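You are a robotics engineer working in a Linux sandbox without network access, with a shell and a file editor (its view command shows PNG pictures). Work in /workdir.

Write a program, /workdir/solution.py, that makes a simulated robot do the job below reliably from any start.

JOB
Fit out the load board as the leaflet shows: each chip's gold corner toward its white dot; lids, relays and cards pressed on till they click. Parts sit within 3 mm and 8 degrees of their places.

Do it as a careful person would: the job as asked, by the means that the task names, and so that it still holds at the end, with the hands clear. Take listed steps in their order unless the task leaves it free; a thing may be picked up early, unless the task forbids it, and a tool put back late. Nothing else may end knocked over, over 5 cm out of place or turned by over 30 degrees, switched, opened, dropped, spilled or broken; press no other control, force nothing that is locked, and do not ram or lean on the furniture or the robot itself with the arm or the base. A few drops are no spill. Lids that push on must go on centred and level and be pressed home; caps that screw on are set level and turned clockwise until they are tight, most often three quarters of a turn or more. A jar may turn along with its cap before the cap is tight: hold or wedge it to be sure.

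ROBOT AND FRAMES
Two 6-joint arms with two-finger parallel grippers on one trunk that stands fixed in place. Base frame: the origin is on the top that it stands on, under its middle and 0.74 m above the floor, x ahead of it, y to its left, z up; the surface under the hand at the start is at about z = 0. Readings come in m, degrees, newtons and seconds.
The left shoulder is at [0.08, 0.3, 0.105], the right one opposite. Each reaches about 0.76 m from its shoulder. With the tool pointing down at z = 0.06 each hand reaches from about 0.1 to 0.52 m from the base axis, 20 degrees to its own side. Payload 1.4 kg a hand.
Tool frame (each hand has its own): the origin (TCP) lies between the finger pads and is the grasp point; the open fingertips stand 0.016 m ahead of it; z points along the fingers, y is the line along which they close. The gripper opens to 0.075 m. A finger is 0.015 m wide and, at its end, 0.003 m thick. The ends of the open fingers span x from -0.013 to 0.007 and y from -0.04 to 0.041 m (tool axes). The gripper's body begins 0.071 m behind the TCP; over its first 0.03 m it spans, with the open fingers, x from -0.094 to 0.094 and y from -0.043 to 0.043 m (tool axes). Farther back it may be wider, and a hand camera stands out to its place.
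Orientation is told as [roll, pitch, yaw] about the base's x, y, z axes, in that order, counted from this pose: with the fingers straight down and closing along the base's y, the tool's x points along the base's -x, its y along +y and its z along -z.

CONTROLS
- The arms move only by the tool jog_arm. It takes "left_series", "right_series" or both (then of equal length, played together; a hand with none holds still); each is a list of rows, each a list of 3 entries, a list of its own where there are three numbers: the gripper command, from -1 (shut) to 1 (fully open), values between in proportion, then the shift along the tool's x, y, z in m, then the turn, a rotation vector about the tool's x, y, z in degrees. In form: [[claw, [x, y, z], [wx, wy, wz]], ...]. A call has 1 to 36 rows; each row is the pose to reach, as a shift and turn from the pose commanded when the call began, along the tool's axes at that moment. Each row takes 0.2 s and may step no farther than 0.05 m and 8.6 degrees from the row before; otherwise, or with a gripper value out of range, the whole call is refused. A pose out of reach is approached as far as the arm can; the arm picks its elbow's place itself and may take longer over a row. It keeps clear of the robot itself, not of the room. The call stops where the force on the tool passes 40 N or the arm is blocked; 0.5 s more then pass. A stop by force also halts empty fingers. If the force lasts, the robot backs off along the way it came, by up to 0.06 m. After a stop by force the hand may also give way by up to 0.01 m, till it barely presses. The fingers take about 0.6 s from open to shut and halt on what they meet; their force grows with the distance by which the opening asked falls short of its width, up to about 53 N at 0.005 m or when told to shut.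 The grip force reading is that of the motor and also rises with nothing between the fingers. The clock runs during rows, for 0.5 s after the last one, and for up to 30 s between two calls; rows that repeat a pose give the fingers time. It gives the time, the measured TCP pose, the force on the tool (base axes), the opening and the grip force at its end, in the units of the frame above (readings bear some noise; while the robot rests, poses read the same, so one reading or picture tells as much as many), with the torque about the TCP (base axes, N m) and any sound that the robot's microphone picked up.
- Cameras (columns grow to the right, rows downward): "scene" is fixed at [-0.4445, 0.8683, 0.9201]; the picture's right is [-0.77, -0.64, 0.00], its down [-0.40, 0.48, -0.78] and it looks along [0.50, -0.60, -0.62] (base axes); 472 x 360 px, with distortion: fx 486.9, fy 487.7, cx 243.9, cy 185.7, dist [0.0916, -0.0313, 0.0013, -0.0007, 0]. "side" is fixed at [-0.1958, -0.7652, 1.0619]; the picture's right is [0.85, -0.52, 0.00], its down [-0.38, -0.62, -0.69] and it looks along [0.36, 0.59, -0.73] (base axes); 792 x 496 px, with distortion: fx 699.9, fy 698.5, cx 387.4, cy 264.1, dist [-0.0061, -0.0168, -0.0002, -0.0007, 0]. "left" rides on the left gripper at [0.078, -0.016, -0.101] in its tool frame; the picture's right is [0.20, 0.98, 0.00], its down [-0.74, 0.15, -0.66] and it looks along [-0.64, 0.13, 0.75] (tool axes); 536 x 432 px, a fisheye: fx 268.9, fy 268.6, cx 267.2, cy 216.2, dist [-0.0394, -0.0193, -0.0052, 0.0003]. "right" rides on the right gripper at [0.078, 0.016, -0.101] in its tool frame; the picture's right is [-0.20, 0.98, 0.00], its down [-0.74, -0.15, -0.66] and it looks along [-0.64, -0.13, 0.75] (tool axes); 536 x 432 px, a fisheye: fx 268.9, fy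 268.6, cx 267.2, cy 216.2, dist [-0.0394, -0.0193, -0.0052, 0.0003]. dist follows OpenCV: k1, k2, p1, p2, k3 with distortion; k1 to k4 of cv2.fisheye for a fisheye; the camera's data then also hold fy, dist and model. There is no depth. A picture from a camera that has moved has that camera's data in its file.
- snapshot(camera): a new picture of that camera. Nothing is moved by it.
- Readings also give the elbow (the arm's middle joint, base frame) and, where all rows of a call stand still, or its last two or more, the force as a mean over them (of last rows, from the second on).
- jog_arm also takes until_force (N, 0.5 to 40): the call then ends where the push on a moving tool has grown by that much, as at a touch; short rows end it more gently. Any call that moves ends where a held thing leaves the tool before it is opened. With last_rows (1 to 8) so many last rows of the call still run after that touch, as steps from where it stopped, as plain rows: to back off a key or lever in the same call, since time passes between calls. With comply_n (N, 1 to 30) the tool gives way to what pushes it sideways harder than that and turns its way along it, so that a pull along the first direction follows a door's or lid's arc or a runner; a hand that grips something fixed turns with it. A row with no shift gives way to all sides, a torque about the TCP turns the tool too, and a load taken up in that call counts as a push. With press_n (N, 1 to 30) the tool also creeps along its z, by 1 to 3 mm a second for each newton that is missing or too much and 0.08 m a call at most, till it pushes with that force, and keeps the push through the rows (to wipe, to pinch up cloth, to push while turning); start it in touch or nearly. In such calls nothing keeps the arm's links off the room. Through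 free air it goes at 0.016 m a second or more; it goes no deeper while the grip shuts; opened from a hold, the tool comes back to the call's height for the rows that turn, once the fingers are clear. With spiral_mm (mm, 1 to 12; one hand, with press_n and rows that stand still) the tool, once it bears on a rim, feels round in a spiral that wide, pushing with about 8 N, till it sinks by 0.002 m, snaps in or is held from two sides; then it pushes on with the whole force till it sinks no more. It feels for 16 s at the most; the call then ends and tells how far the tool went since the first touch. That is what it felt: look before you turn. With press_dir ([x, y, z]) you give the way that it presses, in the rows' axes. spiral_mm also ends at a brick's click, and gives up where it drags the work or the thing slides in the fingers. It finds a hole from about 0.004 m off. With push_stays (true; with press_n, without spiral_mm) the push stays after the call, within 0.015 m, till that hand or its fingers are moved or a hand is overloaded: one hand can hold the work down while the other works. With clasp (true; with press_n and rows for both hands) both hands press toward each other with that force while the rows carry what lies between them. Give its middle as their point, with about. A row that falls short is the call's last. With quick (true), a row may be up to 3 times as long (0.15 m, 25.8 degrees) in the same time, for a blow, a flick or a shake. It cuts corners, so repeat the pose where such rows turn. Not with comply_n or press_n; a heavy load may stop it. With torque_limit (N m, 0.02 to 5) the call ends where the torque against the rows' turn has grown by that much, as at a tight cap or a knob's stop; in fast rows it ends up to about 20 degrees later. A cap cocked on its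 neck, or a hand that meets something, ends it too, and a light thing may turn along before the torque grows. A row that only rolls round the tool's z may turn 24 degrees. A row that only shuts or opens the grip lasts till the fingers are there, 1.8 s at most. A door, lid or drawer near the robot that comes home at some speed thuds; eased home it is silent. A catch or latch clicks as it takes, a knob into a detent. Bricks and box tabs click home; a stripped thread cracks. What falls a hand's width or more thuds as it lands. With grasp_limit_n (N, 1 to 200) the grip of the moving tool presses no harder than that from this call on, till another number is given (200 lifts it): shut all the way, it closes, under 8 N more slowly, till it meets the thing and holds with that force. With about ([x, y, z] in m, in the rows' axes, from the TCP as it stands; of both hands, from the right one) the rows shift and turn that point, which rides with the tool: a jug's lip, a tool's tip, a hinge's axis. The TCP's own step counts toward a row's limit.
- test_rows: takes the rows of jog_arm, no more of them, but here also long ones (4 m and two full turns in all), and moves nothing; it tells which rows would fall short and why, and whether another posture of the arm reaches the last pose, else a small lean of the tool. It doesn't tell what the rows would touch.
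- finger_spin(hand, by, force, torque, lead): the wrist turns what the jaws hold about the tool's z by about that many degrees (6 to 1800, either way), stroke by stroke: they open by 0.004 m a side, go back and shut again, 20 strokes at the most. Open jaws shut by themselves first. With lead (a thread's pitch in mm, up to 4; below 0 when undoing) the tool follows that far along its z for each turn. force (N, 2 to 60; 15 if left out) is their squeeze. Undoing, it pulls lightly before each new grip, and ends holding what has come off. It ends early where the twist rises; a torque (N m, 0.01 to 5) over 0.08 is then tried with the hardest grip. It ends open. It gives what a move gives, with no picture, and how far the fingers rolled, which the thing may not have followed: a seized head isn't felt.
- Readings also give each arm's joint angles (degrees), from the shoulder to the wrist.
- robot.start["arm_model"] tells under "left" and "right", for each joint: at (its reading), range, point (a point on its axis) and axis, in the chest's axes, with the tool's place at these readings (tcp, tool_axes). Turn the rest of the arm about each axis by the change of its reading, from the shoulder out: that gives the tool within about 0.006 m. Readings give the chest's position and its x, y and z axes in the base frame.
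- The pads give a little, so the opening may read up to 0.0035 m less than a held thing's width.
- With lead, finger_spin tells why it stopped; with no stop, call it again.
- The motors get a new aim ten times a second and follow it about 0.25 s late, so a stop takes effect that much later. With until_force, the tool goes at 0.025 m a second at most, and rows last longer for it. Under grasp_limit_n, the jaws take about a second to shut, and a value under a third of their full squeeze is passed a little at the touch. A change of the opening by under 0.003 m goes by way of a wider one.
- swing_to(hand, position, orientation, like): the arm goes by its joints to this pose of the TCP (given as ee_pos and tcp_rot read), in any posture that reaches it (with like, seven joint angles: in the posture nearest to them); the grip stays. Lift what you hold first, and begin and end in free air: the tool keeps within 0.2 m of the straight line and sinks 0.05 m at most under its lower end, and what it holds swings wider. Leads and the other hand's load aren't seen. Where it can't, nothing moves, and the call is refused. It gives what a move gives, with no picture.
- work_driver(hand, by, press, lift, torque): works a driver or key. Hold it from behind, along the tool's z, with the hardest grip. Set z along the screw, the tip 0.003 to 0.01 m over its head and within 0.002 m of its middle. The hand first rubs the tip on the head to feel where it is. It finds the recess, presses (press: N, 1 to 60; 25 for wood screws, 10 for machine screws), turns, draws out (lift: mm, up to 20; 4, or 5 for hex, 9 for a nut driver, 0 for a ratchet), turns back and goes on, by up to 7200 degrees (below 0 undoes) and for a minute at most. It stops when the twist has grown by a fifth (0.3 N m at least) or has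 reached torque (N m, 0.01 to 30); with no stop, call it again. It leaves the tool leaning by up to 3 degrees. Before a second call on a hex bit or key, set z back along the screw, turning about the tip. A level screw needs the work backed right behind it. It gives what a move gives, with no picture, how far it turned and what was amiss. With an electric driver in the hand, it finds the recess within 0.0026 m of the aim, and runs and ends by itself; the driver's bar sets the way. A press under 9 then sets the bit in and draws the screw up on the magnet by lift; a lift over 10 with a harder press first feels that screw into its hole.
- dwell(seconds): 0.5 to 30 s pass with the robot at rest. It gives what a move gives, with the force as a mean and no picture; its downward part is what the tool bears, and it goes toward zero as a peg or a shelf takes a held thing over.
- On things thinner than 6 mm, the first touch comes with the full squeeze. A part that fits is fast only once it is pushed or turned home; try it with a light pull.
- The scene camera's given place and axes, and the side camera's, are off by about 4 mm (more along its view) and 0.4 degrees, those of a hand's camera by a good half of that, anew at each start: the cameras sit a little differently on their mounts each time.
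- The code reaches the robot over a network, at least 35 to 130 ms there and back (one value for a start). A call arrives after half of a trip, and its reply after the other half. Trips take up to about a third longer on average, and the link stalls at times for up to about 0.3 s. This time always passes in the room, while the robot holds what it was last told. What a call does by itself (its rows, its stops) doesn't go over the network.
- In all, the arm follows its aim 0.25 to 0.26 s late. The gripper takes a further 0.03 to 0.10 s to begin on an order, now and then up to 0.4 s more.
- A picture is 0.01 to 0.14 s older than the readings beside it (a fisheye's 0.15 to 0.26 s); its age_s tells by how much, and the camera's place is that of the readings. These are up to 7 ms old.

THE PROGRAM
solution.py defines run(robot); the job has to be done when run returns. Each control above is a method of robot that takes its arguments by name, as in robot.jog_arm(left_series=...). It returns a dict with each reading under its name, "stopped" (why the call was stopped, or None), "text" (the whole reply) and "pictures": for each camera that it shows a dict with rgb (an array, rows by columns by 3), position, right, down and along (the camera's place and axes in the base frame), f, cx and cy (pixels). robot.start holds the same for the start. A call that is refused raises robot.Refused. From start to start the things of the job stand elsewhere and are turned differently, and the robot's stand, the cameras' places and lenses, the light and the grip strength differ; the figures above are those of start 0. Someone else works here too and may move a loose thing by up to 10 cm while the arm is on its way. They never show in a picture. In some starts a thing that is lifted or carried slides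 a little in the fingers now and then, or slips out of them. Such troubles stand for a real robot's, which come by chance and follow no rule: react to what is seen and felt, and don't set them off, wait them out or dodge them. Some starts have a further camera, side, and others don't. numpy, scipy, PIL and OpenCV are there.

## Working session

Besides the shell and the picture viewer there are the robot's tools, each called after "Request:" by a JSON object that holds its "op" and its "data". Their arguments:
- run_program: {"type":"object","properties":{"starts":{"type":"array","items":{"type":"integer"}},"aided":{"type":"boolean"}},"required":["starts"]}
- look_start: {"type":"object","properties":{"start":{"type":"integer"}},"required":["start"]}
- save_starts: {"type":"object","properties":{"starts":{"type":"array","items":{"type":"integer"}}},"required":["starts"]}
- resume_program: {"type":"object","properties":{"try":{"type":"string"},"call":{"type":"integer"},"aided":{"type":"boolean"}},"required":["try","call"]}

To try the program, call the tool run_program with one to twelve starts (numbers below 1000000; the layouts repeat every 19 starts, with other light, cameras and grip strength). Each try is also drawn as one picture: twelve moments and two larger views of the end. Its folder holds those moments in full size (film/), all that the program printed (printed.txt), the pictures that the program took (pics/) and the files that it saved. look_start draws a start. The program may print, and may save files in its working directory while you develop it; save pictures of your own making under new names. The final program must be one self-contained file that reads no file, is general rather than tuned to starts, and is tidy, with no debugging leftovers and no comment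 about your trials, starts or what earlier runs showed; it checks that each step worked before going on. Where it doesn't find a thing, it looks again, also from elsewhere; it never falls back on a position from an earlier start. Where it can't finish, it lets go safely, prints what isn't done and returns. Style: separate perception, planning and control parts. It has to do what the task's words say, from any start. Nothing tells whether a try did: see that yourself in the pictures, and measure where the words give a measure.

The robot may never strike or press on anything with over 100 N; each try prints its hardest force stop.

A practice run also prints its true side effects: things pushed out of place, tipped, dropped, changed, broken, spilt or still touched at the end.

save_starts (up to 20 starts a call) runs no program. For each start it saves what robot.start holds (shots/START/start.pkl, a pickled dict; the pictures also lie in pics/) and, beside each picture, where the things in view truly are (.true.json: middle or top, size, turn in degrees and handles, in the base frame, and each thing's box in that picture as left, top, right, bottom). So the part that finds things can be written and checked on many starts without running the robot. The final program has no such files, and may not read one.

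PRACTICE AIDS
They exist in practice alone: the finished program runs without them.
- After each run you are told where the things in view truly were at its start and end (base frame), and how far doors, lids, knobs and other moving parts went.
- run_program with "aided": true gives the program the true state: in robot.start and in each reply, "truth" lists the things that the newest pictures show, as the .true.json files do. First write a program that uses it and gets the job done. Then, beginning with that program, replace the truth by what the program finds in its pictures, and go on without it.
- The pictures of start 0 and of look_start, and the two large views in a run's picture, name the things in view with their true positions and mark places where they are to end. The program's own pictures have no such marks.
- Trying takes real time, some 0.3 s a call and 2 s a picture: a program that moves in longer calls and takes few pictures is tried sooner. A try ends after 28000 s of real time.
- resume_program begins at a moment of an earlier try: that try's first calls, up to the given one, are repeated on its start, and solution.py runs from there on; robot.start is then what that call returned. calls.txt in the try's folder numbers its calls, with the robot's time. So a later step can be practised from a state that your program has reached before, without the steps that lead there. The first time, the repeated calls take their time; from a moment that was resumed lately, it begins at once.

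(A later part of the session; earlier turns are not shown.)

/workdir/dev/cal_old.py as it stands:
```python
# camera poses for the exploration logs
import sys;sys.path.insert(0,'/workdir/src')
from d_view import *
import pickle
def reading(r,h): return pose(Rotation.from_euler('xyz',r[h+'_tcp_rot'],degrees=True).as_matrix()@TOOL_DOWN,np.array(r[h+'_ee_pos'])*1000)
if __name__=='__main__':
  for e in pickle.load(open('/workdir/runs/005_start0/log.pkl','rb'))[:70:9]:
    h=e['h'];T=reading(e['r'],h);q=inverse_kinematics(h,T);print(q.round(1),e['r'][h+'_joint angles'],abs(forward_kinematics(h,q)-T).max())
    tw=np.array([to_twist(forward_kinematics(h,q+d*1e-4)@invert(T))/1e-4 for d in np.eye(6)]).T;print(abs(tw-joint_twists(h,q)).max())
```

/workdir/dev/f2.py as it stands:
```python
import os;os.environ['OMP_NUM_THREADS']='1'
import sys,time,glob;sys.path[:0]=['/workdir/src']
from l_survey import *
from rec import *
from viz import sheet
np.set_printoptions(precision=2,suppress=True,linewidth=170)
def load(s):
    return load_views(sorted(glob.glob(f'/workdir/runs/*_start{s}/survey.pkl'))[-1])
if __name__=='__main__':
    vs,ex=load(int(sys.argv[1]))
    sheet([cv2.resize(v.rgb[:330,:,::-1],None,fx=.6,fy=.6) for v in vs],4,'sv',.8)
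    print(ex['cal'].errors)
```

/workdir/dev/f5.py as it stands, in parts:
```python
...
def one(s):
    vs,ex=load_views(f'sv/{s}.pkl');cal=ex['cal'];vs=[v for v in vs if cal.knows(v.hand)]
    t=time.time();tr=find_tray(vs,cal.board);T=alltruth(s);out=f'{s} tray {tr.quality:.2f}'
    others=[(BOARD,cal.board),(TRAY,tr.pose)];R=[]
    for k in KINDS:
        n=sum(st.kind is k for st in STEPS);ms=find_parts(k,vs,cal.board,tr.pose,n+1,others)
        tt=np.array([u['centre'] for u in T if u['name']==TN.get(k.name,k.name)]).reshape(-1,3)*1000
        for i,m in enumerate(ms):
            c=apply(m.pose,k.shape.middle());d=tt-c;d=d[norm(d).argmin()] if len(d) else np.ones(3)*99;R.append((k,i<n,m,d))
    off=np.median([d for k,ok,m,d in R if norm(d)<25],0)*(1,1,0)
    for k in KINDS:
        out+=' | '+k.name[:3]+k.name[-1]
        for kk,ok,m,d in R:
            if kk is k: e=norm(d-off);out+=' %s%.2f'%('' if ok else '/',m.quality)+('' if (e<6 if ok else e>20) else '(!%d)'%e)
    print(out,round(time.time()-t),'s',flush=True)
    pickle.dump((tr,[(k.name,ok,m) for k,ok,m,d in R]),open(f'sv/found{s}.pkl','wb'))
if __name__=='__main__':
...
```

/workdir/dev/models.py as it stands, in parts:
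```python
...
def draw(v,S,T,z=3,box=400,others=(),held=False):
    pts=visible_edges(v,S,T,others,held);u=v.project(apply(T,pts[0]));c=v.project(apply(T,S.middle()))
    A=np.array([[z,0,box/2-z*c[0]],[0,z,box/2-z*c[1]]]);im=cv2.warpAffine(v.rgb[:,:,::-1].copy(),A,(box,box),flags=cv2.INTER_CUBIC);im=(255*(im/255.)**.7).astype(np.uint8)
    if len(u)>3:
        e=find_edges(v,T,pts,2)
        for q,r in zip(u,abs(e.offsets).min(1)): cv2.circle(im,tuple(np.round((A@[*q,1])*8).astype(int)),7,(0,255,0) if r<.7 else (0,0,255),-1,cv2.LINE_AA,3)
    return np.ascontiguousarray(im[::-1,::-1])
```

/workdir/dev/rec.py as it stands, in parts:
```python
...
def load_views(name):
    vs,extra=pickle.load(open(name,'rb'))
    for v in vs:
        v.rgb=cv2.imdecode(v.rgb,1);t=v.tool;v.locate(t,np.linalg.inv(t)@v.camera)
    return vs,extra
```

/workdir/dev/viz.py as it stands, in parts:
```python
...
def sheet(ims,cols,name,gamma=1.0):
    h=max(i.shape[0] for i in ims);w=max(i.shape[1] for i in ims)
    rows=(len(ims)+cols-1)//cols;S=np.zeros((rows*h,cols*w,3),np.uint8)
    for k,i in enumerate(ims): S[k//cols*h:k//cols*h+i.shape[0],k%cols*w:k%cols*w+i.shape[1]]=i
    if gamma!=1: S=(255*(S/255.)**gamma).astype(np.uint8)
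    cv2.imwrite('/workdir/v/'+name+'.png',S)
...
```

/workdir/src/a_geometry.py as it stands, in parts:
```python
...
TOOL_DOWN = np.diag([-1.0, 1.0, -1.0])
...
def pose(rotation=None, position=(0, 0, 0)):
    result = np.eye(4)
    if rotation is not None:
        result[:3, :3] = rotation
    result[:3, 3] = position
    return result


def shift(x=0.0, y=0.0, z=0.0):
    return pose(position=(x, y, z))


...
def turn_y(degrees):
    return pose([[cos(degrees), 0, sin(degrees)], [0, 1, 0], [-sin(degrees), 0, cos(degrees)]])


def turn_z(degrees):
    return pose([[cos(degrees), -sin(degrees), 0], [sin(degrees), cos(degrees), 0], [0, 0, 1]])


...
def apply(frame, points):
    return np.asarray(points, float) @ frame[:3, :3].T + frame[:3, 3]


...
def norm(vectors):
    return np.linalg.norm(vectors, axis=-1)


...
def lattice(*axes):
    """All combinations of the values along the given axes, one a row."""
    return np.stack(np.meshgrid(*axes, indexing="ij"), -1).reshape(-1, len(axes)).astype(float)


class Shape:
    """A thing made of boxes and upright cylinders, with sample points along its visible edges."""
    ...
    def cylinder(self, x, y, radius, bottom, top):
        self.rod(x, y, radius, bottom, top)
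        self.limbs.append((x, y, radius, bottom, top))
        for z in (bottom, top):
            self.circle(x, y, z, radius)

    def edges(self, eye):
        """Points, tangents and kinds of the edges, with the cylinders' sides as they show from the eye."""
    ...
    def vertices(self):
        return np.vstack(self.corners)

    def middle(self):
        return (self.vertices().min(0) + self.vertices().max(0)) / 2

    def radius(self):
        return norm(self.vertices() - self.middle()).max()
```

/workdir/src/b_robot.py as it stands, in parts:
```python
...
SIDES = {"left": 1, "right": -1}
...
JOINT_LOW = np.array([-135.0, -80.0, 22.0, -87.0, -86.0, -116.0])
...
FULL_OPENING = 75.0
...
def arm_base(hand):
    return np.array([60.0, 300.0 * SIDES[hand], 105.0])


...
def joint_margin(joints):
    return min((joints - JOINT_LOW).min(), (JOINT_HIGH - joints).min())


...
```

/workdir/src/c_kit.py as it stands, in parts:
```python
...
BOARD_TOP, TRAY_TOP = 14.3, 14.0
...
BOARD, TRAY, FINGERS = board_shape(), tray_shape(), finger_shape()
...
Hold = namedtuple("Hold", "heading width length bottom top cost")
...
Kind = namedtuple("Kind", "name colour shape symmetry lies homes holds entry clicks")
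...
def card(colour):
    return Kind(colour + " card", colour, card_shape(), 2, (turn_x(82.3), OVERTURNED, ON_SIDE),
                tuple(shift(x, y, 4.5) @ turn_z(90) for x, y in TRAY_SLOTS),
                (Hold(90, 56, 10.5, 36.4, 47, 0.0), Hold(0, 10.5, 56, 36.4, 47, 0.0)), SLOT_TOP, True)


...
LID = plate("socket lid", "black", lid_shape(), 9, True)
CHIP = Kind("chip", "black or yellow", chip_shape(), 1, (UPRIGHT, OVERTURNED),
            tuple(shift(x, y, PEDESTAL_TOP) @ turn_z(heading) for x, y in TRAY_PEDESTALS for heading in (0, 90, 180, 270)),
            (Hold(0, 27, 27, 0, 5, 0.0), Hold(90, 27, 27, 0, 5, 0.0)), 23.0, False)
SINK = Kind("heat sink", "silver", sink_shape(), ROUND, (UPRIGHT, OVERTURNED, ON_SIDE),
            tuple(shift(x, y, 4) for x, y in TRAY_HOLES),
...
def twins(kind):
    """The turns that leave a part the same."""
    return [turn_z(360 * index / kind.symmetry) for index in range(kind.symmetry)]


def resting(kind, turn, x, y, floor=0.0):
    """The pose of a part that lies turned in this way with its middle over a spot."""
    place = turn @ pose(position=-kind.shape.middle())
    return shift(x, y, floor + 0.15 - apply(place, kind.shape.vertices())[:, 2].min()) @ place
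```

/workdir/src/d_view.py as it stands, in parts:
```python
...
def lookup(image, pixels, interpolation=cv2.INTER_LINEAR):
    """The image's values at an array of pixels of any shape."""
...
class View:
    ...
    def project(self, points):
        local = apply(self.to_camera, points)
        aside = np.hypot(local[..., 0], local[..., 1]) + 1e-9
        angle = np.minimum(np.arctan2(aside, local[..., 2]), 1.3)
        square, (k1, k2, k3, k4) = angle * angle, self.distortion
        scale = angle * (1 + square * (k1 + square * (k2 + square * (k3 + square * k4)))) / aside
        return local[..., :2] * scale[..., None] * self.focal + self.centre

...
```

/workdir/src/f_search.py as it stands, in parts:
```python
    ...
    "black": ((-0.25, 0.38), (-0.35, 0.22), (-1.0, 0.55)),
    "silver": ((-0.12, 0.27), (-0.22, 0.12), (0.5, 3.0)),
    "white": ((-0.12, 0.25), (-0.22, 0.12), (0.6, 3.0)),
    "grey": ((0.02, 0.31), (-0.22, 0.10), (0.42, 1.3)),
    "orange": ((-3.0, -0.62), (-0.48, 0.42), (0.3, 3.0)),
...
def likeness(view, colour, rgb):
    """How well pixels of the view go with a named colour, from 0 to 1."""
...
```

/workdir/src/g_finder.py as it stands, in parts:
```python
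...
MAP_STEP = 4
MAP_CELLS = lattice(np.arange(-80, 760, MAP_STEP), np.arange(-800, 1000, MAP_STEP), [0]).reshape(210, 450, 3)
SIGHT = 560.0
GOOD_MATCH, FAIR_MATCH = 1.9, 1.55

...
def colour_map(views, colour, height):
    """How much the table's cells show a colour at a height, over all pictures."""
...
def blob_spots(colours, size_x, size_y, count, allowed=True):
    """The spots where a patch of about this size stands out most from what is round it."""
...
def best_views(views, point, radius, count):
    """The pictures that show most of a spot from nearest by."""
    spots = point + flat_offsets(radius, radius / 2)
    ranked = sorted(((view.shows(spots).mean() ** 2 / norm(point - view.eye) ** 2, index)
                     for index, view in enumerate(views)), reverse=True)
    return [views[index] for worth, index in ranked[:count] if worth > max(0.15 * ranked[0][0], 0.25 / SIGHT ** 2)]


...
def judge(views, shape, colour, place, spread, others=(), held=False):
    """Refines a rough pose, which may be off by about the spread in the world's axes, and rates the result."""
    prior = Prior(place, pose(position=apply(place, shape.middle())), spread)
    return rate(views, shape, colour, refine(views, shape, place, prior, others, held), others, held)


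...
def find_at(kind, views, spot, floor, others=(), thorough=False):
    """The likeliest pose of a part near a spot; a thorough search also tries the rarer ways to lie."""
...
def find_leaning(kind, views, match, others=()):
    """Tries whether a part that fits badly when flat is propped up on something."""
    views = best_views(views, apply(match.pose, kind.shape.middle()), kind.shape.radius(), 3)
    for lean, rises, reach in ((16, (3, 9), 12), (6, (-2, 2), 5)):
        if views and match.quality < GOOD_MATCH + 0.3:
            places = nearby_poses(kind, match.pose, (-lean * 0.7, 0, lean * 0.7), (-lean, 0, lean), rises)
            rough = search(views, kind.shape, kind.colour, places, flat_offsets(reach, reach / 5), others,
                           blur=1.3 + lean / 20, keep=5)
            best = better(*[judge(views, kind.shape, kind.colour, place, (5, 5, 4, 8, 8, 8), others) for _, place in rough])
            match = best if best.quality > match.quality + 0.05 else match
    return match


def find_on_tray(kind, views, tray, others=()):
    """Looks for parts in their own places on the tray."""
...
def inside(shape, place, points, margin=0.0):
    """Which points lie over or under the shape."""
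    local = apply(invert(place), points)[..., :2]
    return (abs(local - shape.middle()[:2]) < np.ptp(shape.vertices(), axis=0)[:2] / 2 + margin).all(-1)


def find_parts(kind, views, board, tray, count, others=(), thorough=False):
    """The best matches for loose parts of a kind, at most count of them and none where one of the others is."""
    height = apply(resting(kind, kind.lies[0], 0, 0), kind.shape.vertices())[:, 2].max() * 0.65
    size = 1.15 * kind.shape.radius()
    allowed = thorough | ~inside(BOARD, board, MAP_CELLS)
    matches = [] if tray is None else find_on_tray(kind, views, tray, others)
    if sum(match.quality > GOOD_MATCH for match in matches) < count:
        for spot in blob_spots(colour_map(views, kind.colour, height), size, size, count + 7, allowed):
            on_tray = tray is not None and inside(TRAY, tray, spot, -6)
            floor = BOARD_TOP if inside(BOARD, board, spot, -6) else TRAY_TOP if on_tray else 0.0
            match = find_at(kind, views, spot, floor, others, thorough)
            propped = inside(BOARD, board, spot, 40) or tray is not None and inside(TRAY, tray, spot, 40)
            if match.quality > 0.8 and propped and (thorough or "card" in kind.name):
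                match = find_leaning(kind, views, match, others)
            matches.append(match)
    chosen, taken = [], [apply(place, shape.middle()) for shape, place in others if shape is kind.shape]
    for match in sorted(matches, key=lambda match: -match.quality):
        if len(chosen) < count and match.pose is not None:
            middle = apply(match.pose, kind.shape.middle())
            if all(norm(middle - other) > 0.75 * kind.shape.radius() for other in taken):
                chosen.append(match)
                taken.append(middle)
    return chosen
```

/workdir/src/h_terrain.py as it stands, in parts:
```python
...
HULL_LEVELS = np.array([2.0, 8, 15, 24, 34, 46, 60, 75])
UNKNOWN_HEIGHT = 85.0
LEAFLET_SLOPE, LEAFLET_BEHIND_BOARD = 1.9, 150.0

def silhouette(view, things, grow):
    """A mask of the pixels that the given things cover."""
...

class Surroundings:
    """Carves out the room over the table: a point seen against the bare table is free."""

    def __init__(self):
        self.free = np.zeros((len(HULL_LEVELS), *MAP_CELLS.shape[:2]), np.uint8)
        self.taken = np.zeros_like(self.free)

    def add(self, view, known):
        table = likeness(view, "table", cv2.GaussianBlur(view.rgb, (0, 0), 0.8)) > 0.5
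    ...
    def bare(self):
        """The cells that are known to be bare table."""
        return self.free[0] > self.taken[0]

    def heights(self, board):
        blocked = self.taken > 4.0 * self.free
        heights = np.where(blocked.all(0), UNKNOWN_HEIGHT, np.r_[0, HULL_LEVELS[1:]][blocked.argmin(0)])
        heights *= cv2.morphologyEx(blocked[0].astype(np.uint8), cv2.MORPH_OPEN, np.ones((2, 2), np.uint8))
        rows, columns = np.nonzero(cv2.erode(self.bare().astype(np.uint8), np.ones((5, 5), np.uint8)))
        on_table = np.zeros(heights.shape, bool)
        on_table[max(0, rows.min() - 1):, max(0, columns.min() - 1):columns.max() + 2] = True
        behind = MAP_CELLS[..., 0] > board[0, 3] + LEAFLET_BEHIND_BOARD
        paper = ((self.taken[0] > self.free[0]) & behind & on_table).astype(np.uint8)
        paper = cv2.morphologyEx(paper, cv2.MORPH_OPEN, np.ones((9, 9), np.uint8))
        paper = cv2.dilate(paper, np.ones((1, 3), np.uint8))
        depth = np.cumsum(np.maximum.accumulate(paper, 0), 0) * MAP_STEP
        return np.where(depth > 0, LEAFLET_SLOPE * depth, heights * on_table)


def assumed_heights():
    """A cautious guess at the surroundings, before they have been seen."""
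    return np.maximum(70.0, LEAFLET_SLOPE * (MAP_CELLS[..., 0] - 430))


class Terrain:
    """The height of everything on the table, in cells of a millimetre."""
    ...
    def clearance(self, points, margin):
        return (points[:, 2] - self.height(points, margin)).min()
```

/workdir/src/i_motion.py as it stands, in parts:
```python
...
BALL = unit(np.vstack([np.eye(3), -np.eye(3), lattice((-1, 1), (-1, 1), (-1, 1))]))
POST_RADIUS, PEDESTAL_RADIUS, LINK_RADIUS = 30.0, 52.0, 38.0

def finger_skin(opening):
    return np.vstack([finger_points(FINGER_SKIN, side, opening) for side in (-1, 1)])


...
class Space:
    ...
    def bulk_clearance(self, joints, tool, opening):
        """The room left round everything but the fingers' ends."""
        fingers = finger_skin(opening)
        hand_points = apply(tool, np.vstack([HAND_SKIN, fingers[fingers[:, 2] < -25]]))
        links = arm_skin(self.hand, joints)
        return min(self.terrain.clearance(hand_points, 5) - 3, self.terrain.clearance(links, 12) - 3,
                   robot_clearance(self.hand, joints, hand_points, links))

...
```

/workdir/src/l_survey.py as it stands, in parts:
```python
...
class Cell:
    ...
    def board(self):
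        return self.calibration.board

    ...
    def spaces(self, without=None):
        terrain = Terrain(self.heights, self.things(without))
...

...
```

View /workdir/v/sv.png

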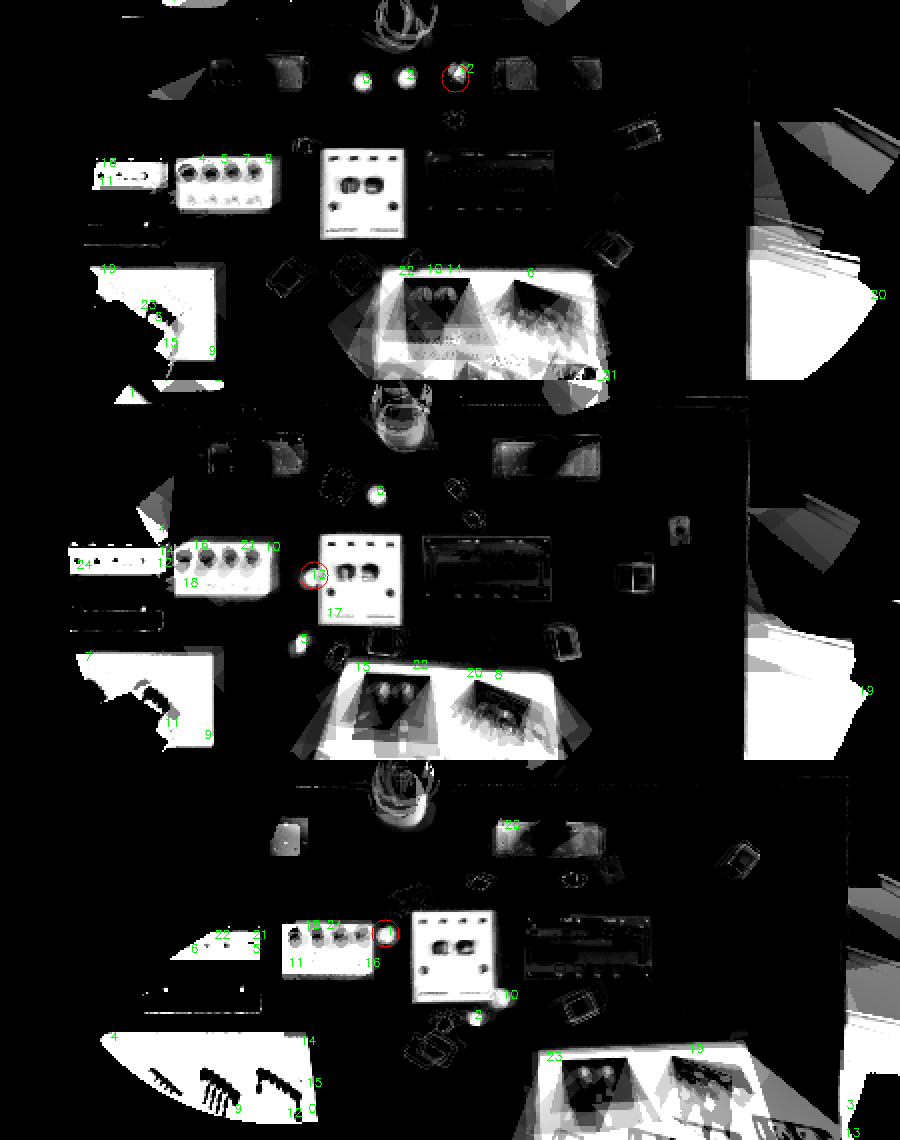

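```bash
cd /workdir; python - <<'E'
p='src/g_finder.py';s=open(p).read()
a=s.index('def find_parts')
s=s[:a]+'''def distinct(kind, matches, others):
    """The matches from the best on, without those where a better one or a known part of that build is."""
    chosen, taken = [], [apply(place, shape.middle()) for shape, place in others if shape is kind.shape]
    for match in sorted(matches, key=lambda match: -match.quality):
        if match.pose is not None:
            middle = apply(match.pose, kind.shape.middle())
            if all(norm(middle - other) > 0.75 * kind.shape.radius() for other in taken):
                chosen.append(match)
                taken.append(middle)
    return chosen


def find_parts(kind, views, board, tray, area, count, others=(), thorough=False):
    """The best matches for loose parts of a kind in an area, at most count of them and none where a known one is."""
    matches = find_on_tray(kind, views, tray, others) if tray is not None else []
    fixtures = [(BOARD, board, BOARD_TOP)] + [(TRAY, tray, TRAY_TOP)] * (tray is not None)
    height = apply(resting(kind, kind.lies[0], 0, 0), kind.shape.vertices())[:, 2].max() * 0.65
    size, colour = 1.15 * kind.shape.radius(), kind.colour.split(" or ")[0]
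    on_table = ~np.any([inside(shape, place, MAP_CELLS, -4) for shape, place, _ in fixtures], 0)
    spots = [(spot, 0.0) for spot in blob_spots(colour_map(views, colour, height) * on_table, size, size,
                                                count + (14 if thorough else 6), area)]
    for shape, place, top in fixtures * thorough:
        spots += [(spot, top) for spot in blob_spots(colour_map(views, colour, top + height), size, size, 5,
                                                     inside(shape, place, MAP_CELLS))]
    for spot, floor in spots:
        if sum(match.quality > GOOD_MATCH for match in distinct(kind, matches, others)) >= count:
            break
        match = find_at(kind, views, spot, floor, others, thorough)
        propped = any(inside(shape, place, spot, kind.shape.radius()) for shape, place, _ in fixtures)
        if match.quality > 0.8 and propped and (thorough or "card" in kind.name):
            match = find_leaning(kind, views, match, others)
        matches.append(match)
    return distinct(kind, matches, others)[:count]
'''
s=s.replace('GOOD_MATCH, FAIR_MATCH = 1.9, 1.55','GOOD_MATCH, FAIR_MATCH = 1.75, 1.5').replace('match.quality < GOOD_MATCH + 0.3','match.quality < GOOD_MATCH + 0.4')
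open(p,'w').write(s)
p='src/c_kit.py';s=open(p).read()
s=s.replace('Kind(colour + " card", colour,','Kind(colour + " card", colour + " or gold",').replace('"black or yellow"','"black or gold"')
open(p,'w').write(s)
p='src/f_search.py';s=open(p).read()
s=s.replace('''    "red":''','''    "gold": ((-3.0, -0.35), (-0.55, 3.0), (0.5, 3.0)),
    "red":''')
open(p,'w').write(s)
p='src/h_terrain.py';s=open(p).read()
s=s.replace('''    def heights(self''','''    def open_area(self):
        """The cells with a fair share of bare table round them."""
        return cv2.blur(self.bare().astype(np.float32), (21, 21)) > 0.2

    def heights(self''')
open(p,'w').write(s)
E
cd dev; python - <<'E'
s=open('f5.py').read()
s=s.replace("ms=find_parts(k,vs,cal.board,tr.pose,n+1,others)","ms=find_parts(k,vs,cal.board,tr.pose,area,n,others)")
s=s.replace("R=[]\n","R=[];su=Surroundings()\n    for v in vs: su.add(v,others)\n    area=su.open_area()\n")
s=s.replace("    pickle.dump((tr,","""    su=Surroundings();known=others+[(k.shape,m.pose) for k,ok,m,d in R]
    for v in vs: su.add(v,known)
    pickle.dump((su,known),open(f'sv/su{s}.pkl','wb'))
    pickle.dump((tr,""")
open('f5.py','w').write(s)
E
python f5.py; cat > f7.py <<'E'
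from f5 import *
ims=[]
for s in map(int,sys.argv[1:]):
    su,known=pickle.load(open(f'sv/su{s}.pkl','rb'));h=su.heights(known[0][1]);T=Terrain(h,known).maps[0][::2,::2]/4
    im=cv2.applyColorMap(np.clip(np.sqrt(T/200)*255,0,255).astype(np.uint8),cv2.COLORMAP_JET);b=cv2.resize(su.bare().astype(np.uint8),None,fx=2,fy=2,interpolation=0)
    im[(T==0)&(b==0)]=60;im=cv2.resize(im[::-1,::-1],None,fx=.7,fy=.7,interpolation=cv2.INTER_AREA);cv2.putText(im,str(s),(5,20),0,.6,(255,255,255));ims.append(im)
sheet(ims,2,'sv')
E
python f7.py 0 2 4 5 9 12 16 18
```

```text
1 tray 2.34 | conk 2.39 2.26 | chit 2.22 2.08 | chip 1.98 1.93 | socd 2.39 2.31 | heak 2.43 2.23 | oray 2.30 2.05 1.98 | whiy 2.14 | redd 2.50 | yeld 2.37 37 s
0 tray 2.26 | conk 2.39 2.31 | chit 2.33 2.31 | chip 2.03 1.99 | socd 2.25 2.20 | heak 2.16 1.99 | oray 2.15 1.92 1.32 | whiy 2.06 | redd 2.46 | yeld 2.49 44 s
2 tray 2.53 | conk 2.46 2.20 | chit 2.45 2.14 | chip 2.06 2.03 | socd 2.36 2.26 | heak 2.31 1.73 | oray 2.12 2.04 1.85 | whiy 2.54 | redd 2.37 | yeld 2.47 27 s
3 tray 2.25 | conk 2.42 2.28 | chit 2.41 2.28 | chip 2.06 1.91 | socd 2.42 2.41 | heak 2.19 2.15 | oray 2.14 2.09 2.08 | whiy 1.34(!553) | redd 2.36 | yeld 2.38 37 s
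4 tray 2.19 | conk 2.27 2.22 | chit 2.23 2.22 | chip 2.09 1.90 | socd 2.19 2.14 | heak 2.33 1.95 | oray 2.32 1.89 1.55(!25) | whiy 2.30(!18) | redd 2.19 | yeld 2.36 23 s
5 tray 2.34 | conk 2.28 2.25 | chit 2.32 2.22 | chip 2.14 2.06 | socd 2.28 2.02 | heak 2.15 2.00 | oray 2.12 2.01 2.00 | whiy 2.04 | redd 1.99 | yeld 2.45 34 s
6 tray 2.36 | conk 2.32 2.20 | chit 2.37 2.28 | chip 1.99 1.94 | socd 2.36 2.27 | heak 2.15 2.08 | oray 2.13 2.12 1.92 | whiy 2.28 | redd 2.47 | yeld 2.10 34 s
7 tray 2.26 | conk 2.48 2.31 | chit 2.15 2.06 | chip 2.04 1.95 | socd 2.21 2.14 | heak 2.10 1.57 | oray 2.13 2.05 1.92 | whiy 2.37 | redd 2.39 | yeld 2.47 31 s
8 tray 2.39 | conk 2.45 2.08 | chit 2.40 2.30 | chip 1.99 1.84 | socd 2.37 2.12 | heak 2.26 2.05 | oray 2.18 1.98 1.98(!226) | whiy 2.37 | redd 2.38 | yeld 2.48 27 s
9 tray 2.35 | conk 2.33 2.17 | chit 2.23 2.16 | chip 2.08 1.88 | socd 2.45 2.32 | heak 2.33 2.10 | oray 2.28 2.24 2.19 | whiy 2.01 | redd 2.29 | yeld 2.34 30 s
10 tray 2.20 | conk 2.34 2.30 | chit 2.23 2.15 | chip 2.06 1.99 | socd 2.33 2.29 | heak 2.31 2.26 | oray 2.12 2.08 1.99 | whiy 2.40 | redd 2.49 | yeld 2.50 30 s
11 tray 2.47 | conk 2.16 2.14 | chit 2.32 2.24 | chip 2.04 2.04 | socd 2.38 2.11 | heak 2.24 2.16 | oray 2.12 2.06 2.03 | whiy 1.92 | redd 2.26 | yeld 2.51 30 s
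12 tray 2.41 | conk 2.32 2.01 | chit 2.31 2.30 | chip 1.96 1.96 | socd 2.39 2.23 | heak 2.35 2.09 | oray 1.95 1.88 1.82 | whiy 2.38 | redd 2.15 | yeld 2.43 32 s
13 tray 2.39 | conk 2.33 2.11 | chit 2.31 2.29 | chip 2.10 2.07 | socd 2.39 2.30 | heak 2.29 2.11 | oray 2.20 2.11 2.02 | whiy 2.02 | redd 2.32 | yeld 2.50 42 s
14 tray 2.44 | conk 2.29 2.22 | chit 2.35 2.26 | chip 2.29 2.09 | socd 2.40 2.25 | heak 2.24 1.93 | oray 2.25 2.17 1.83 | whiy 2.40 | redd 2.35 | yeld 2.30 37 s
15 tray 2.29 | conk 2.35 2.00 | chit 2.17 2.03 | chip 2.02 1.87 | socd 2.31 2.13 | heak 2.35 2.22 | oray 2.25 2.11 1.90 | whiy 2.33 | redd 2.32 | yeld 2.38 33 s
16 tray 2.32 | conk 2.17 1.99 | chit 2.13 2.09 | chip 2.27 2.11 | socd 2.26 2.25 | heak 2.24 2.03 | oray 2.13 2.09 1.88 | whiy 2.02 | redd 2.24 | yeld 2.36 38 s
17 tray 2.26 | conk 2.31 2.18 | chit 2.35 2.16 | chip 2.34 2.24 | socd 2.31 2.27 | heak 2.23 2.05 | oray 2.13 2.02 1.99 | whiy 1.78 | redd 2.45 | yeld 2.38 32 s
18 tray 2.41 | conk 2.24 2.23 | chit 2.30 2.24 | chip 2.10 2.01 | socd 2.32 2.29 | heak 2.38 2.35 | oray 2.21 2.03 1.93 | whiy 2.18 | redd 2.26 | yeld 2.51 33 s
```

View /workdir/v/sv.png

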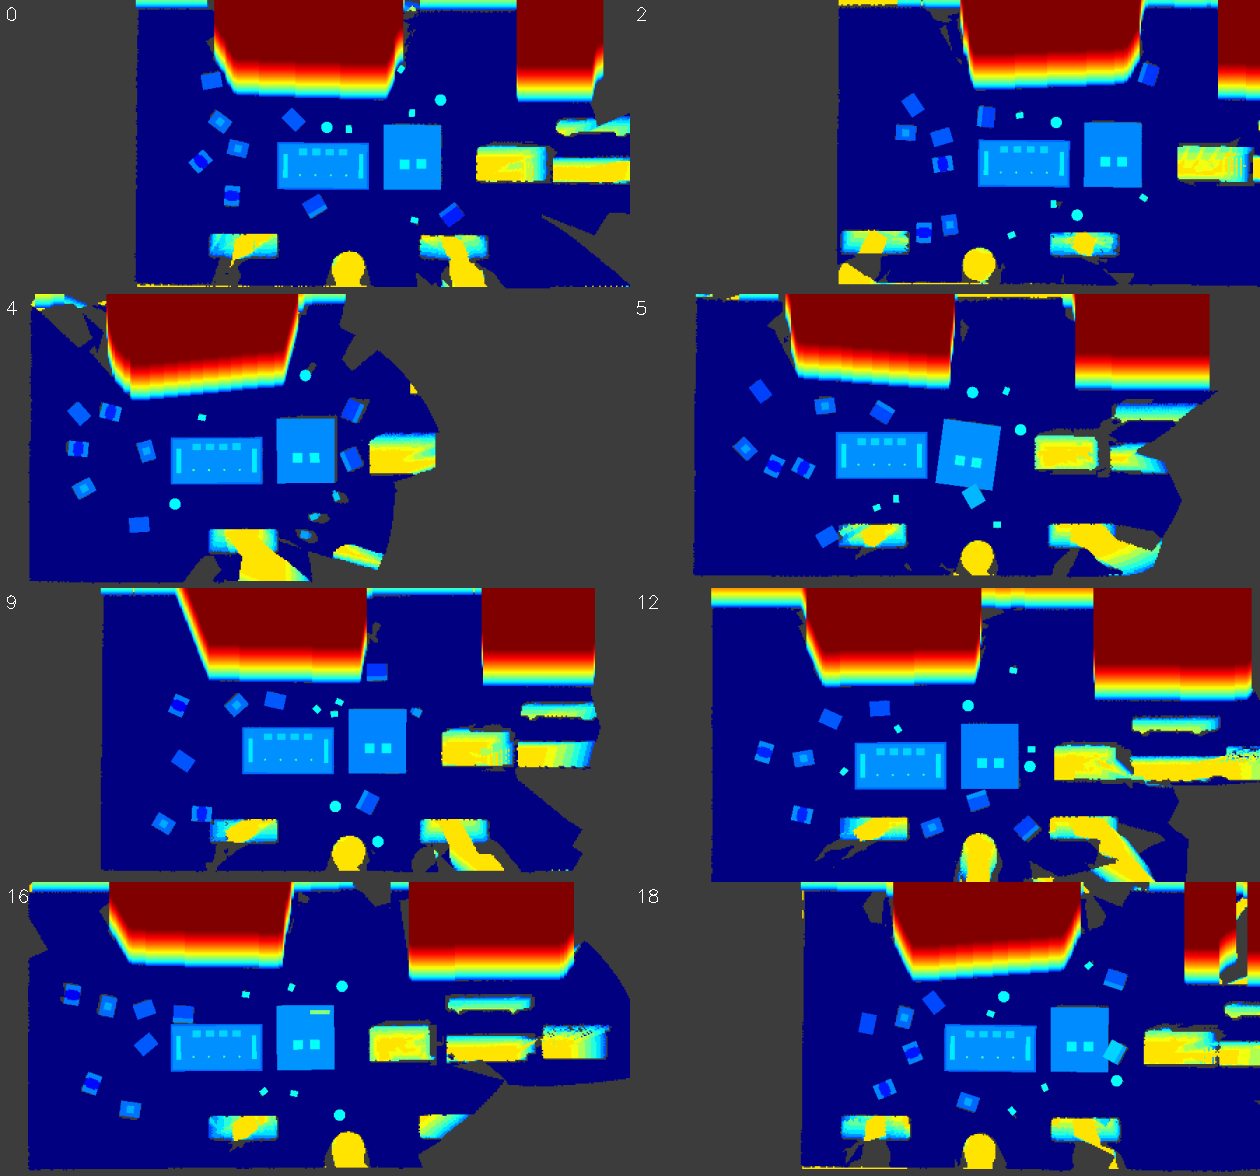

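```bash
cd /workdir/dev; cat > f6.py <<'E'
from f5 import *
from models import draw
vs,ex=load_views('sv/3.pkl');k=WHITE_RELAY;ims=[]
c=colour_map(vs,'white',19.5);size=1.15*k.shape.radius()
for sp in blob_spots(c,size,size,25):
    if norm(sp[:2]-(77,111))<30:
        m=find_at(k,vs,sp,0);print(sp,m.quality,m.pose[:3,3],m.pose[2,:3])
        for v in best_views(vs,sp+(0,0,10),k.shape.radius(),3): ims.append(draw(v,k.shape,m.pose,3,210));print(judge([v],k.shape,'white',m.pose,(4,4,1,1,1,4)).quality)
S=Shape(3);S.box(0,0,72,200,0,10)
S2=Shape(3);S2.cylinder(0,0,40,0,30)
for s in (3,8,11):
  vs,ex=load_views(f'sv/{s}.pkl')
  for p,Sh in(((60,300,0),S),((60,-300,0),S),((0,0,0),S2)):
    for v in best_views(vs,np.array(p,float),70,1): ims.append(draw(v,Sh,shift(*p),1.3,300))
sheet(ims,5,'sv')
E
python f6.py
```

```text
[ 64. 116.   0.] 1.9822963860518406 [ 68.26 115.61   0.73] [0. 0. 1.]
2.0727840307603516
2.072873225193821
1.998085794086598
```

View /workdir/v/sv.png

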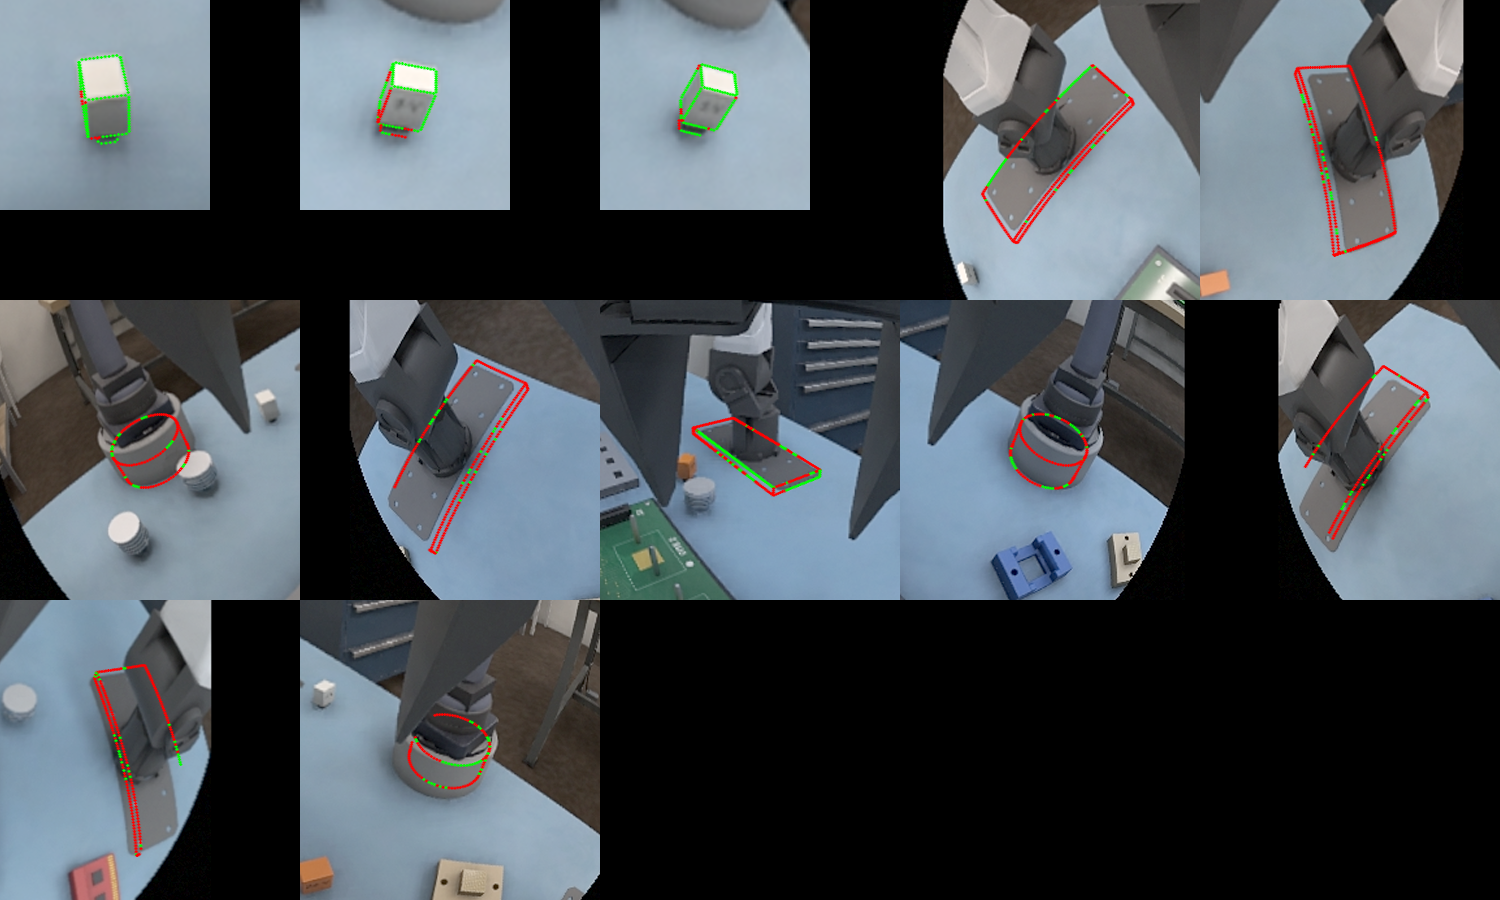

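```bash
cd /workdir; python - <<'E'
p='src/f_search.py';s=open(p).read()
s=s.replace('''    "silver": ((-0.12, 0.27), (-0.22, 0.12), (0.5, 3.0)),
    "white": ((-0.12, 0.25), (-0.22, 0.12), (0.6, 3.0)),
''','''    "white": ((-0.18, 0.27), (-0.22, 0.14), (0.5, 3.0)),
''')
open(p,'w').write(s)
p='src/c_kit.py';s=open(p).read()
s=s.replace('"heat sink", "silver"','"heat sink", "white"')
s=s.replace("(Hold(0, 27, 27, 0, 5, 0.0), Hold(90, 27, 27, 0, 5, 0.0))","(Hold(0, 27, 27, -2.5, 5, 0.0), Hold(90, 27, 27, -2.5, 5, 0.0))")
open(p,'w').write(s)
p='src/g_finder.py';s=open(p).read()
s=s.replace(".max() * 0.65",".max() * 0.8")
open(p,'w').write(s)
p='src/h_terrain.py';s=open(p).read()
a=s.index('class Surroundings');b=s.index('def assumed_heights')
s=s[:a]+'''def leaflet_heights(paper):
    """Each leaflet leans back from its foot, the straight front edge of a large patch of paper."""
    heights = np.zeros(paper.shape)
    rows, columns = np.indices(paper.shape)
    count, labels = cv2.connectedComponents(cv2.morphologyEx(paper.astype(np.uint8), cv2.MORPH_OPEN, np.ones((9, 9))))
    for patch in (labels == label for label in range(1, count)):
        across = np.flatnonzero(patch.any(0))
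        front = patch.argmax(0)[across]
        if len(across) > 30:
            slope = np.clip(np.median(front[25:] - front[:-25]) / 25, -0.4, 0.4)
            offset = np.median(front - slope * across)
            foot = across[abs(front - offset - slope * across) < 3]
            depth = rows - offset - slope * columns
            along = columns + slope * depth
            within = (along > foot.min(initial=999) - 1.5) & (along < foot.max(initial=0) + 1.5)
            heights = np.maximum(heights, within * LEAFLET_SLOPE * MAP_STEP * (depth + 1))
    return heights


class Surroundings:
    """Carves out the room over the table: a point seen against the bare table is free."""

    def __init__(self):
        self.free = np.zeros((len(HULL_LEVELS), *MAP_CELLS.shape[:2]), np.float32)
        self.taken, self.seen = np.zeros_like(self.free), np.zeros(MAP_CELLS.shape[:2], bool)

    def add(self, view, known):
        table = likeness(view, "table", cv2.GaussianBlur(view.rgb, (0, 0), 0.8)) > 0.5
        verdict = np.select([view.zones > 0, table, silhouette(view, known, 3) == 0], [0, 1, 2], 3).astype(np.uint8)
        distances = norm(MAP_CELLS - view.eye)
        near = distances < 620
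        weights = (400 / distances[near]) ** 2
        for level, height in reversed(list(enumerate(HULL_LEVELS))):
            seen = lookup(verdict, view.project(MAP_CELLS[near] + (0, 0, height)), cv2.INTER_NEAREST)
            self.free[level][near] += weights * (seen == 1)
            self.taken[level][near] += weights * (seen == 2)
        self.seen[near] |= seen > 0

    def bare(self):
        """The cells that are known to be bare table."""
        return self.free[0] > self.taken[0]

    def open_area(self):
        """The cells with a fair share of bare table round them."""
        return cv2.blur(self.bare().astype(np.float32), (21, 21)) > 0.2

    def heights(self, board):
        blocked = (self.taken > 4.0 * self.free) | ~self.seen
        heights = np.where(blocked.all(0), UNKNOWN_HEIGHT, np.r_[0, HULL_LEVELS[1:]][blocked.argmin(0)])
        heights *= cv2.morphologyEx(blocked[0].astype(np.uint8), cv2.MORPH_OPEN, np.ones((2, 2), np.uint8))
        rows, columns = np.nonzero(cv2.erode(self.bare().astype(np.uint8), np.ones((5, 5), np.uint8)))
        on_table = np.zeros(heights.shape, bool)
        on_table[max(0, rows.min() - 1):, max(0, columns.min() - 1):columns.max() + 2] = True
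        for hand in SIDES:
            heights[(abs(MAP_CELLS - arm_base(hand))[..., :2] < BASE_PLATE).all(-1)] = 0
        by_post = norm(MAP_CELLS) < 75
        heights[by_post] = np.minimum(heights[by_post], POST_FOOT_HEIGHT)
        behind = MAP_CELLS[..., 0] - board[0, 3]
        paper = (self.taken[0] > self.free[0]) & on_table & (behind > 150) & (behind < 370)
        return np.maximum(heights * on_table, leaflet_heights(paper))


'''+s[b:]
s=s.replace("LEAFLET_SLOPE, LEAFLET_BEHIND_BOARD = 1.9, 150.0","LEAFLET_SLOPE = 1.9\nBASE_PLATE, POST_FOOT_HEIGHT = (50, 114), 46.0")
s=s.replace("return (points[:, 2] - self.height(points, margin)).min()","return (points[..., 2] - self.height(points, margin)).min(-1)")
open(p,'w').write(s)
p='src/i_motion.py';s=open(p).read()
s=s.replace("POST_RADIUS, PEDESTAL_RADIUS, LINK_RADIUS = 30.0,","POST_RADIUS, PEDESTAL_RADIUS, LINK_RADIUS = 34.0,")
open(p,'w').write(s)
E
cat > src/j_grasps.py <<'E'
from i_motion import *


# ======================================================================================================================
# Planning: grips, and moves of parts
# ======================================================================================================================

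PAD_POINTS = lattice(np.arange(-8, 6), [0], np.arange(1.5, 16))
PAD_MIDDLE = np.array([-2.5, 0, 10.0])
GRIP_SLIDES = lattice(np.arange(-6, 6.1, 1.5), [0], np.arange(-7, 7.1, 0.75))
TIP_CLEARANCE, LEAST_OVERLAP, STEEPEST = 1.2, 30, 56
RELEASE_GAP, LIFT, GOOD_PLAN = 6.0, 24.0, 2.5

# frame: the tool's pose in the part's frame.
Grip = namedtuple("Grip", "frame hold")
Move = namedtuple("Move", "cost hand grip opening goal")


def lean_of(tool):
    """The angle between the fingers and straight down."""
    return np.degrees(np.arccos(np.clip(-tool[2, 2], -1, 1)))


def centred_grips(kind):
    """The grips with the pads on the middles of two faces, at all tilts about the line of closing."""
    return [Grip(shift(z=(hold.bottom + hold.top) / 2) @ turn_z(hold.heading + flip) @ turn_y(tilt) @ pose(TOOL_DOWN)
                 @ pose(position=-PAD_MIDDLE), hold)
            for hold in kind.holds for flip in (0, 180) for tilt in np.arange(-180, 180, 7.5)]


def look_pose(tool):
    """Where the hand waits over a part to look at it."""
    return shift(z=18) @ tool @ shift(z=-32)


def rise_over(terrain, kind, place):
    """How far a part has to be lifted to be clear of all that is round it."""
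    return LIFT - 8 - min(0, terrain.clearance(apply(place, kind.shape.outline()), 12))


def posture_cost(space, tools, opening):
    """The strain of taking these tool poses, or infinity if one is out of reach or the hand's bulk is in the way."""
    cost = 0.0
    for tool in tools:
        joints = space.joints(tool)
        margin = min(joint_margin(joints), joints[2] - JOINT_LOW[2] - 5)
        room = space.bulk_clearance(joints, tool, opening) if margin > 1.5 else -1
        if room < 0:
            return np.inf
        cost = max(cost, max(0, 12 - margin) / 8 + max(0, 10 - room) / 10 + max(0, 45 - joints[2]) / 50)
    return cost


def finger_room(terrain, tool, openings, margins):
    """For each slide of the grip, the widest of the margins that the fingers' ends keep from things, or zero."""
    skin = np.vstack([finger_skin(opening) for opening in openings])
    points = apply(tool, skin[skin[:, 2] > -25] + GRIP_SLIDES[:, None])
    return np.max([margin * (terrain.clearance(points, margin) >= TIP_CLEARANCE) for margin in margins], 0)


def overlap_cost(grip):
    """For each slide of the grip, how poorly the pads cover the faces."""
    hold = grip.hold
    points = apply(turn_z(-hold.heading) @ grip.frame, PAD_POINTS + GRIP_SLIDES[:, None])[..., [0, 2]]
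    points -= (0, (hold.bottom + hold.top) / 2)
    half = np.array([hold.length, hold.top - hold.bottom]) / 2
    covered = np.clip(half + 0.5 - abs(points), 0, 1).prod(-1)
    area = covered.sum(1)
    off_centre = abs((points * covered[..., None]).sum(1) / (area[:, None] + 1e-6)) @ (0.12, 0.06)
    overhang = np.maximum(0, -points[..., 1].min(1) - half[1] + TIP_CLEARANCE)
    return np.where(area < LEAST_OVERLAP, np.inf, 60 / (area + 1e-6) + off_centre + 0.25 * overhang)


class Planner:
    """Finds how to take one part where it lies and bring it somewhere else."""

    def __init__(self, spaces, kind):
        self.spaces, self.kind = spaces, kind
        self.terrain = next(iter(spaces.values())).terrain
        self.grips = centred_grips(kind)

    def pick_options(self, place):
        """The cost of each way to reach the part, by hand and number of the grip."""
        rise = rise_over(self.terrain, self.kind, place)
        return self._options(place, 45, lambda tool: (tool, look_pose(tool), shift(z=rise) @ tool))

    def place_options(self, place):
        rise = rise_over(self.terrain, self.kind, place)
        return self._options(place, 28, lambda tool: (tool, shift(z=rise + 4) @ tool))

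    def _options(self, place, easy_lean, poses):
        options = {}
        for number, grip in enumerate(self.grips):
            tool = place @ grip.frame
            if lean_of(tool) < STEEPEST:
                for hand, space in self.spaces.items():
                    cost = posture_cost(space, poses(shift(z=2) @ tool), min(FULL_OPENING, grip.hold.width + 12))
                    if cost < np.inf:
                        options[hand, number] = cost + (lean_of(tool) / easy_lean) ** 2
        return options

    def fitted(self, hand, grip, start, goal):
        """Slides a grip to where it holds best while the fingers have room at both ends of the move."""
        width, best = grip.hold.width, Move(np.inf, hand, grip, 0, goal)
        room = finger_room(self.terrain, goal @ grip.frame, (width, width + RELEASE_GAP), (1, 2, 3))
        costs = grip.hold.cost + overlap_cost(grip) + np.array([np.inf, 0.5, 0.2, 0])[room]
        for gap, gap_cost in ((16, 0), (10, 0.3), (6, 0.8)):
            room = finger_room(self.terrain, start @ grip.frame, (width + 2, width + gap), (1, 2, 3))
            total = costs + gap_cost + np.array([np.inf, 1.2, 0.4, 0])[room]
            if total.min() < best.cost:
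                slid = grip._replace(frame=grip.frame @ pose(position=GRIP_SLIDES[total.argmin()]))
                best = Move(total.min(), hand, slid, width + gap, goal)
        return best

    def best_move(self, start, picks, goals, limit=np.inf):
        """The cheapest move under the limit, or None; goals are pairs of a pose and its place options."""
        ranked = sorted((picks[key] + cost, key, index) for index, (_, places) in enumerate(goals)
                        for key, cost in places.items() if key in picks)
        best = None
        for cost, (hand, number), index in ranked:
            if cost + 0.4 > limit:
                break
            move = self.fitted(hand, self.grips[number], start, goals[index][0])
            if cost + move.cost < limit:
                limit = cost + move.cost
                best = move._replace(cost=limit)
        return best

    def plan(self, start, seat, spots):
        """The next move of a part: into its seat, or else to a free spot from which it gets there more easily."""
        picks = self.pick_options(start)
        seats = [(seat @ twin, self.place_options(seat @ twin)) for twin in twins(self.kind)[:2]]
        direct = self.best_move(start, picks, seats)
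        ease = min(min(places.values(), default=np.inf) for _, places in seats)
        return direct, True
E
python - <<'E'
p='/workdir/src/a_geometry.py';s=open(p).read()
s=s.replace('''    def middle(self):''','''    def outline(self):
        """Points spread over the shape's edges."""
        return np.vstack([self.vertices(), self.points[::5]])

    def middle(self):''')
open(p,'w').write(s)
E
cd dev; python f5.py 3 0 2 9 5 12| cut -c1-200; python f7.py 0 2 3 5 9 12
```

```text
3 tray 2.25 | conk 2.42 2.28 | chit 2.41 2.28 | chip 2.06 1.91 | socd 2.42 2.41 | heak 2.19 2.15 | oray 2.14 2.09 2.08 | whiy 2.18 | redd 2.36 | yeld 2.38 26 s
0 tray 2.26 | conk 2.39 2.31 | chit 2.33 2.31 | chip 2.03 1.99 | socd 2.25 2.20 | heak 2.16 1.99 | oray 2.15 1.92 1.32 | whiy 2.06 | redd 2.46 | yeld 2.49 37 s
2 tray 2.53 | conk 2.46 2.20 | chit 2.45 2.14 | chip 2.06 2.03 | socd 2.36 2.26 | heak 2.31 1.73 | oray 2.12 2.04 1.85 | whiy 2.53 | redd 2.37 | yeld 2.47 19 s
9 tray 2.35 | conk 2.33 2.17 | chit 2.23 2.16 | chip 2.08 1.88 | socd 2.45 2.32 | heak 2.33 2.10 | oray 2.33 2.24 2.19 | whiy 2.10 | redd 2.29 | yeld 2.34 23 s
5 tray 2.34 | conk 2.28 2.25 | chit 2.32 2.22 | chip 2.14 2.06 | socd 2.28 2.02 | heak 2.15 2.00 | oray 2.12 2.01 2.00 | whiy 2.16 | redd 1.99 | yeld 2.45 33 s
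12 tray 2.41 | conk 2.32 2.01 | chit 2.31 2.30 | chip 1.96 1.96 | socd 2.39 2.23 | heak 2.35 2.09 | oray 1.95 1.88 1.82 | whiy 2.38 | redd 2.15 | yeld 2.43 33 s
```

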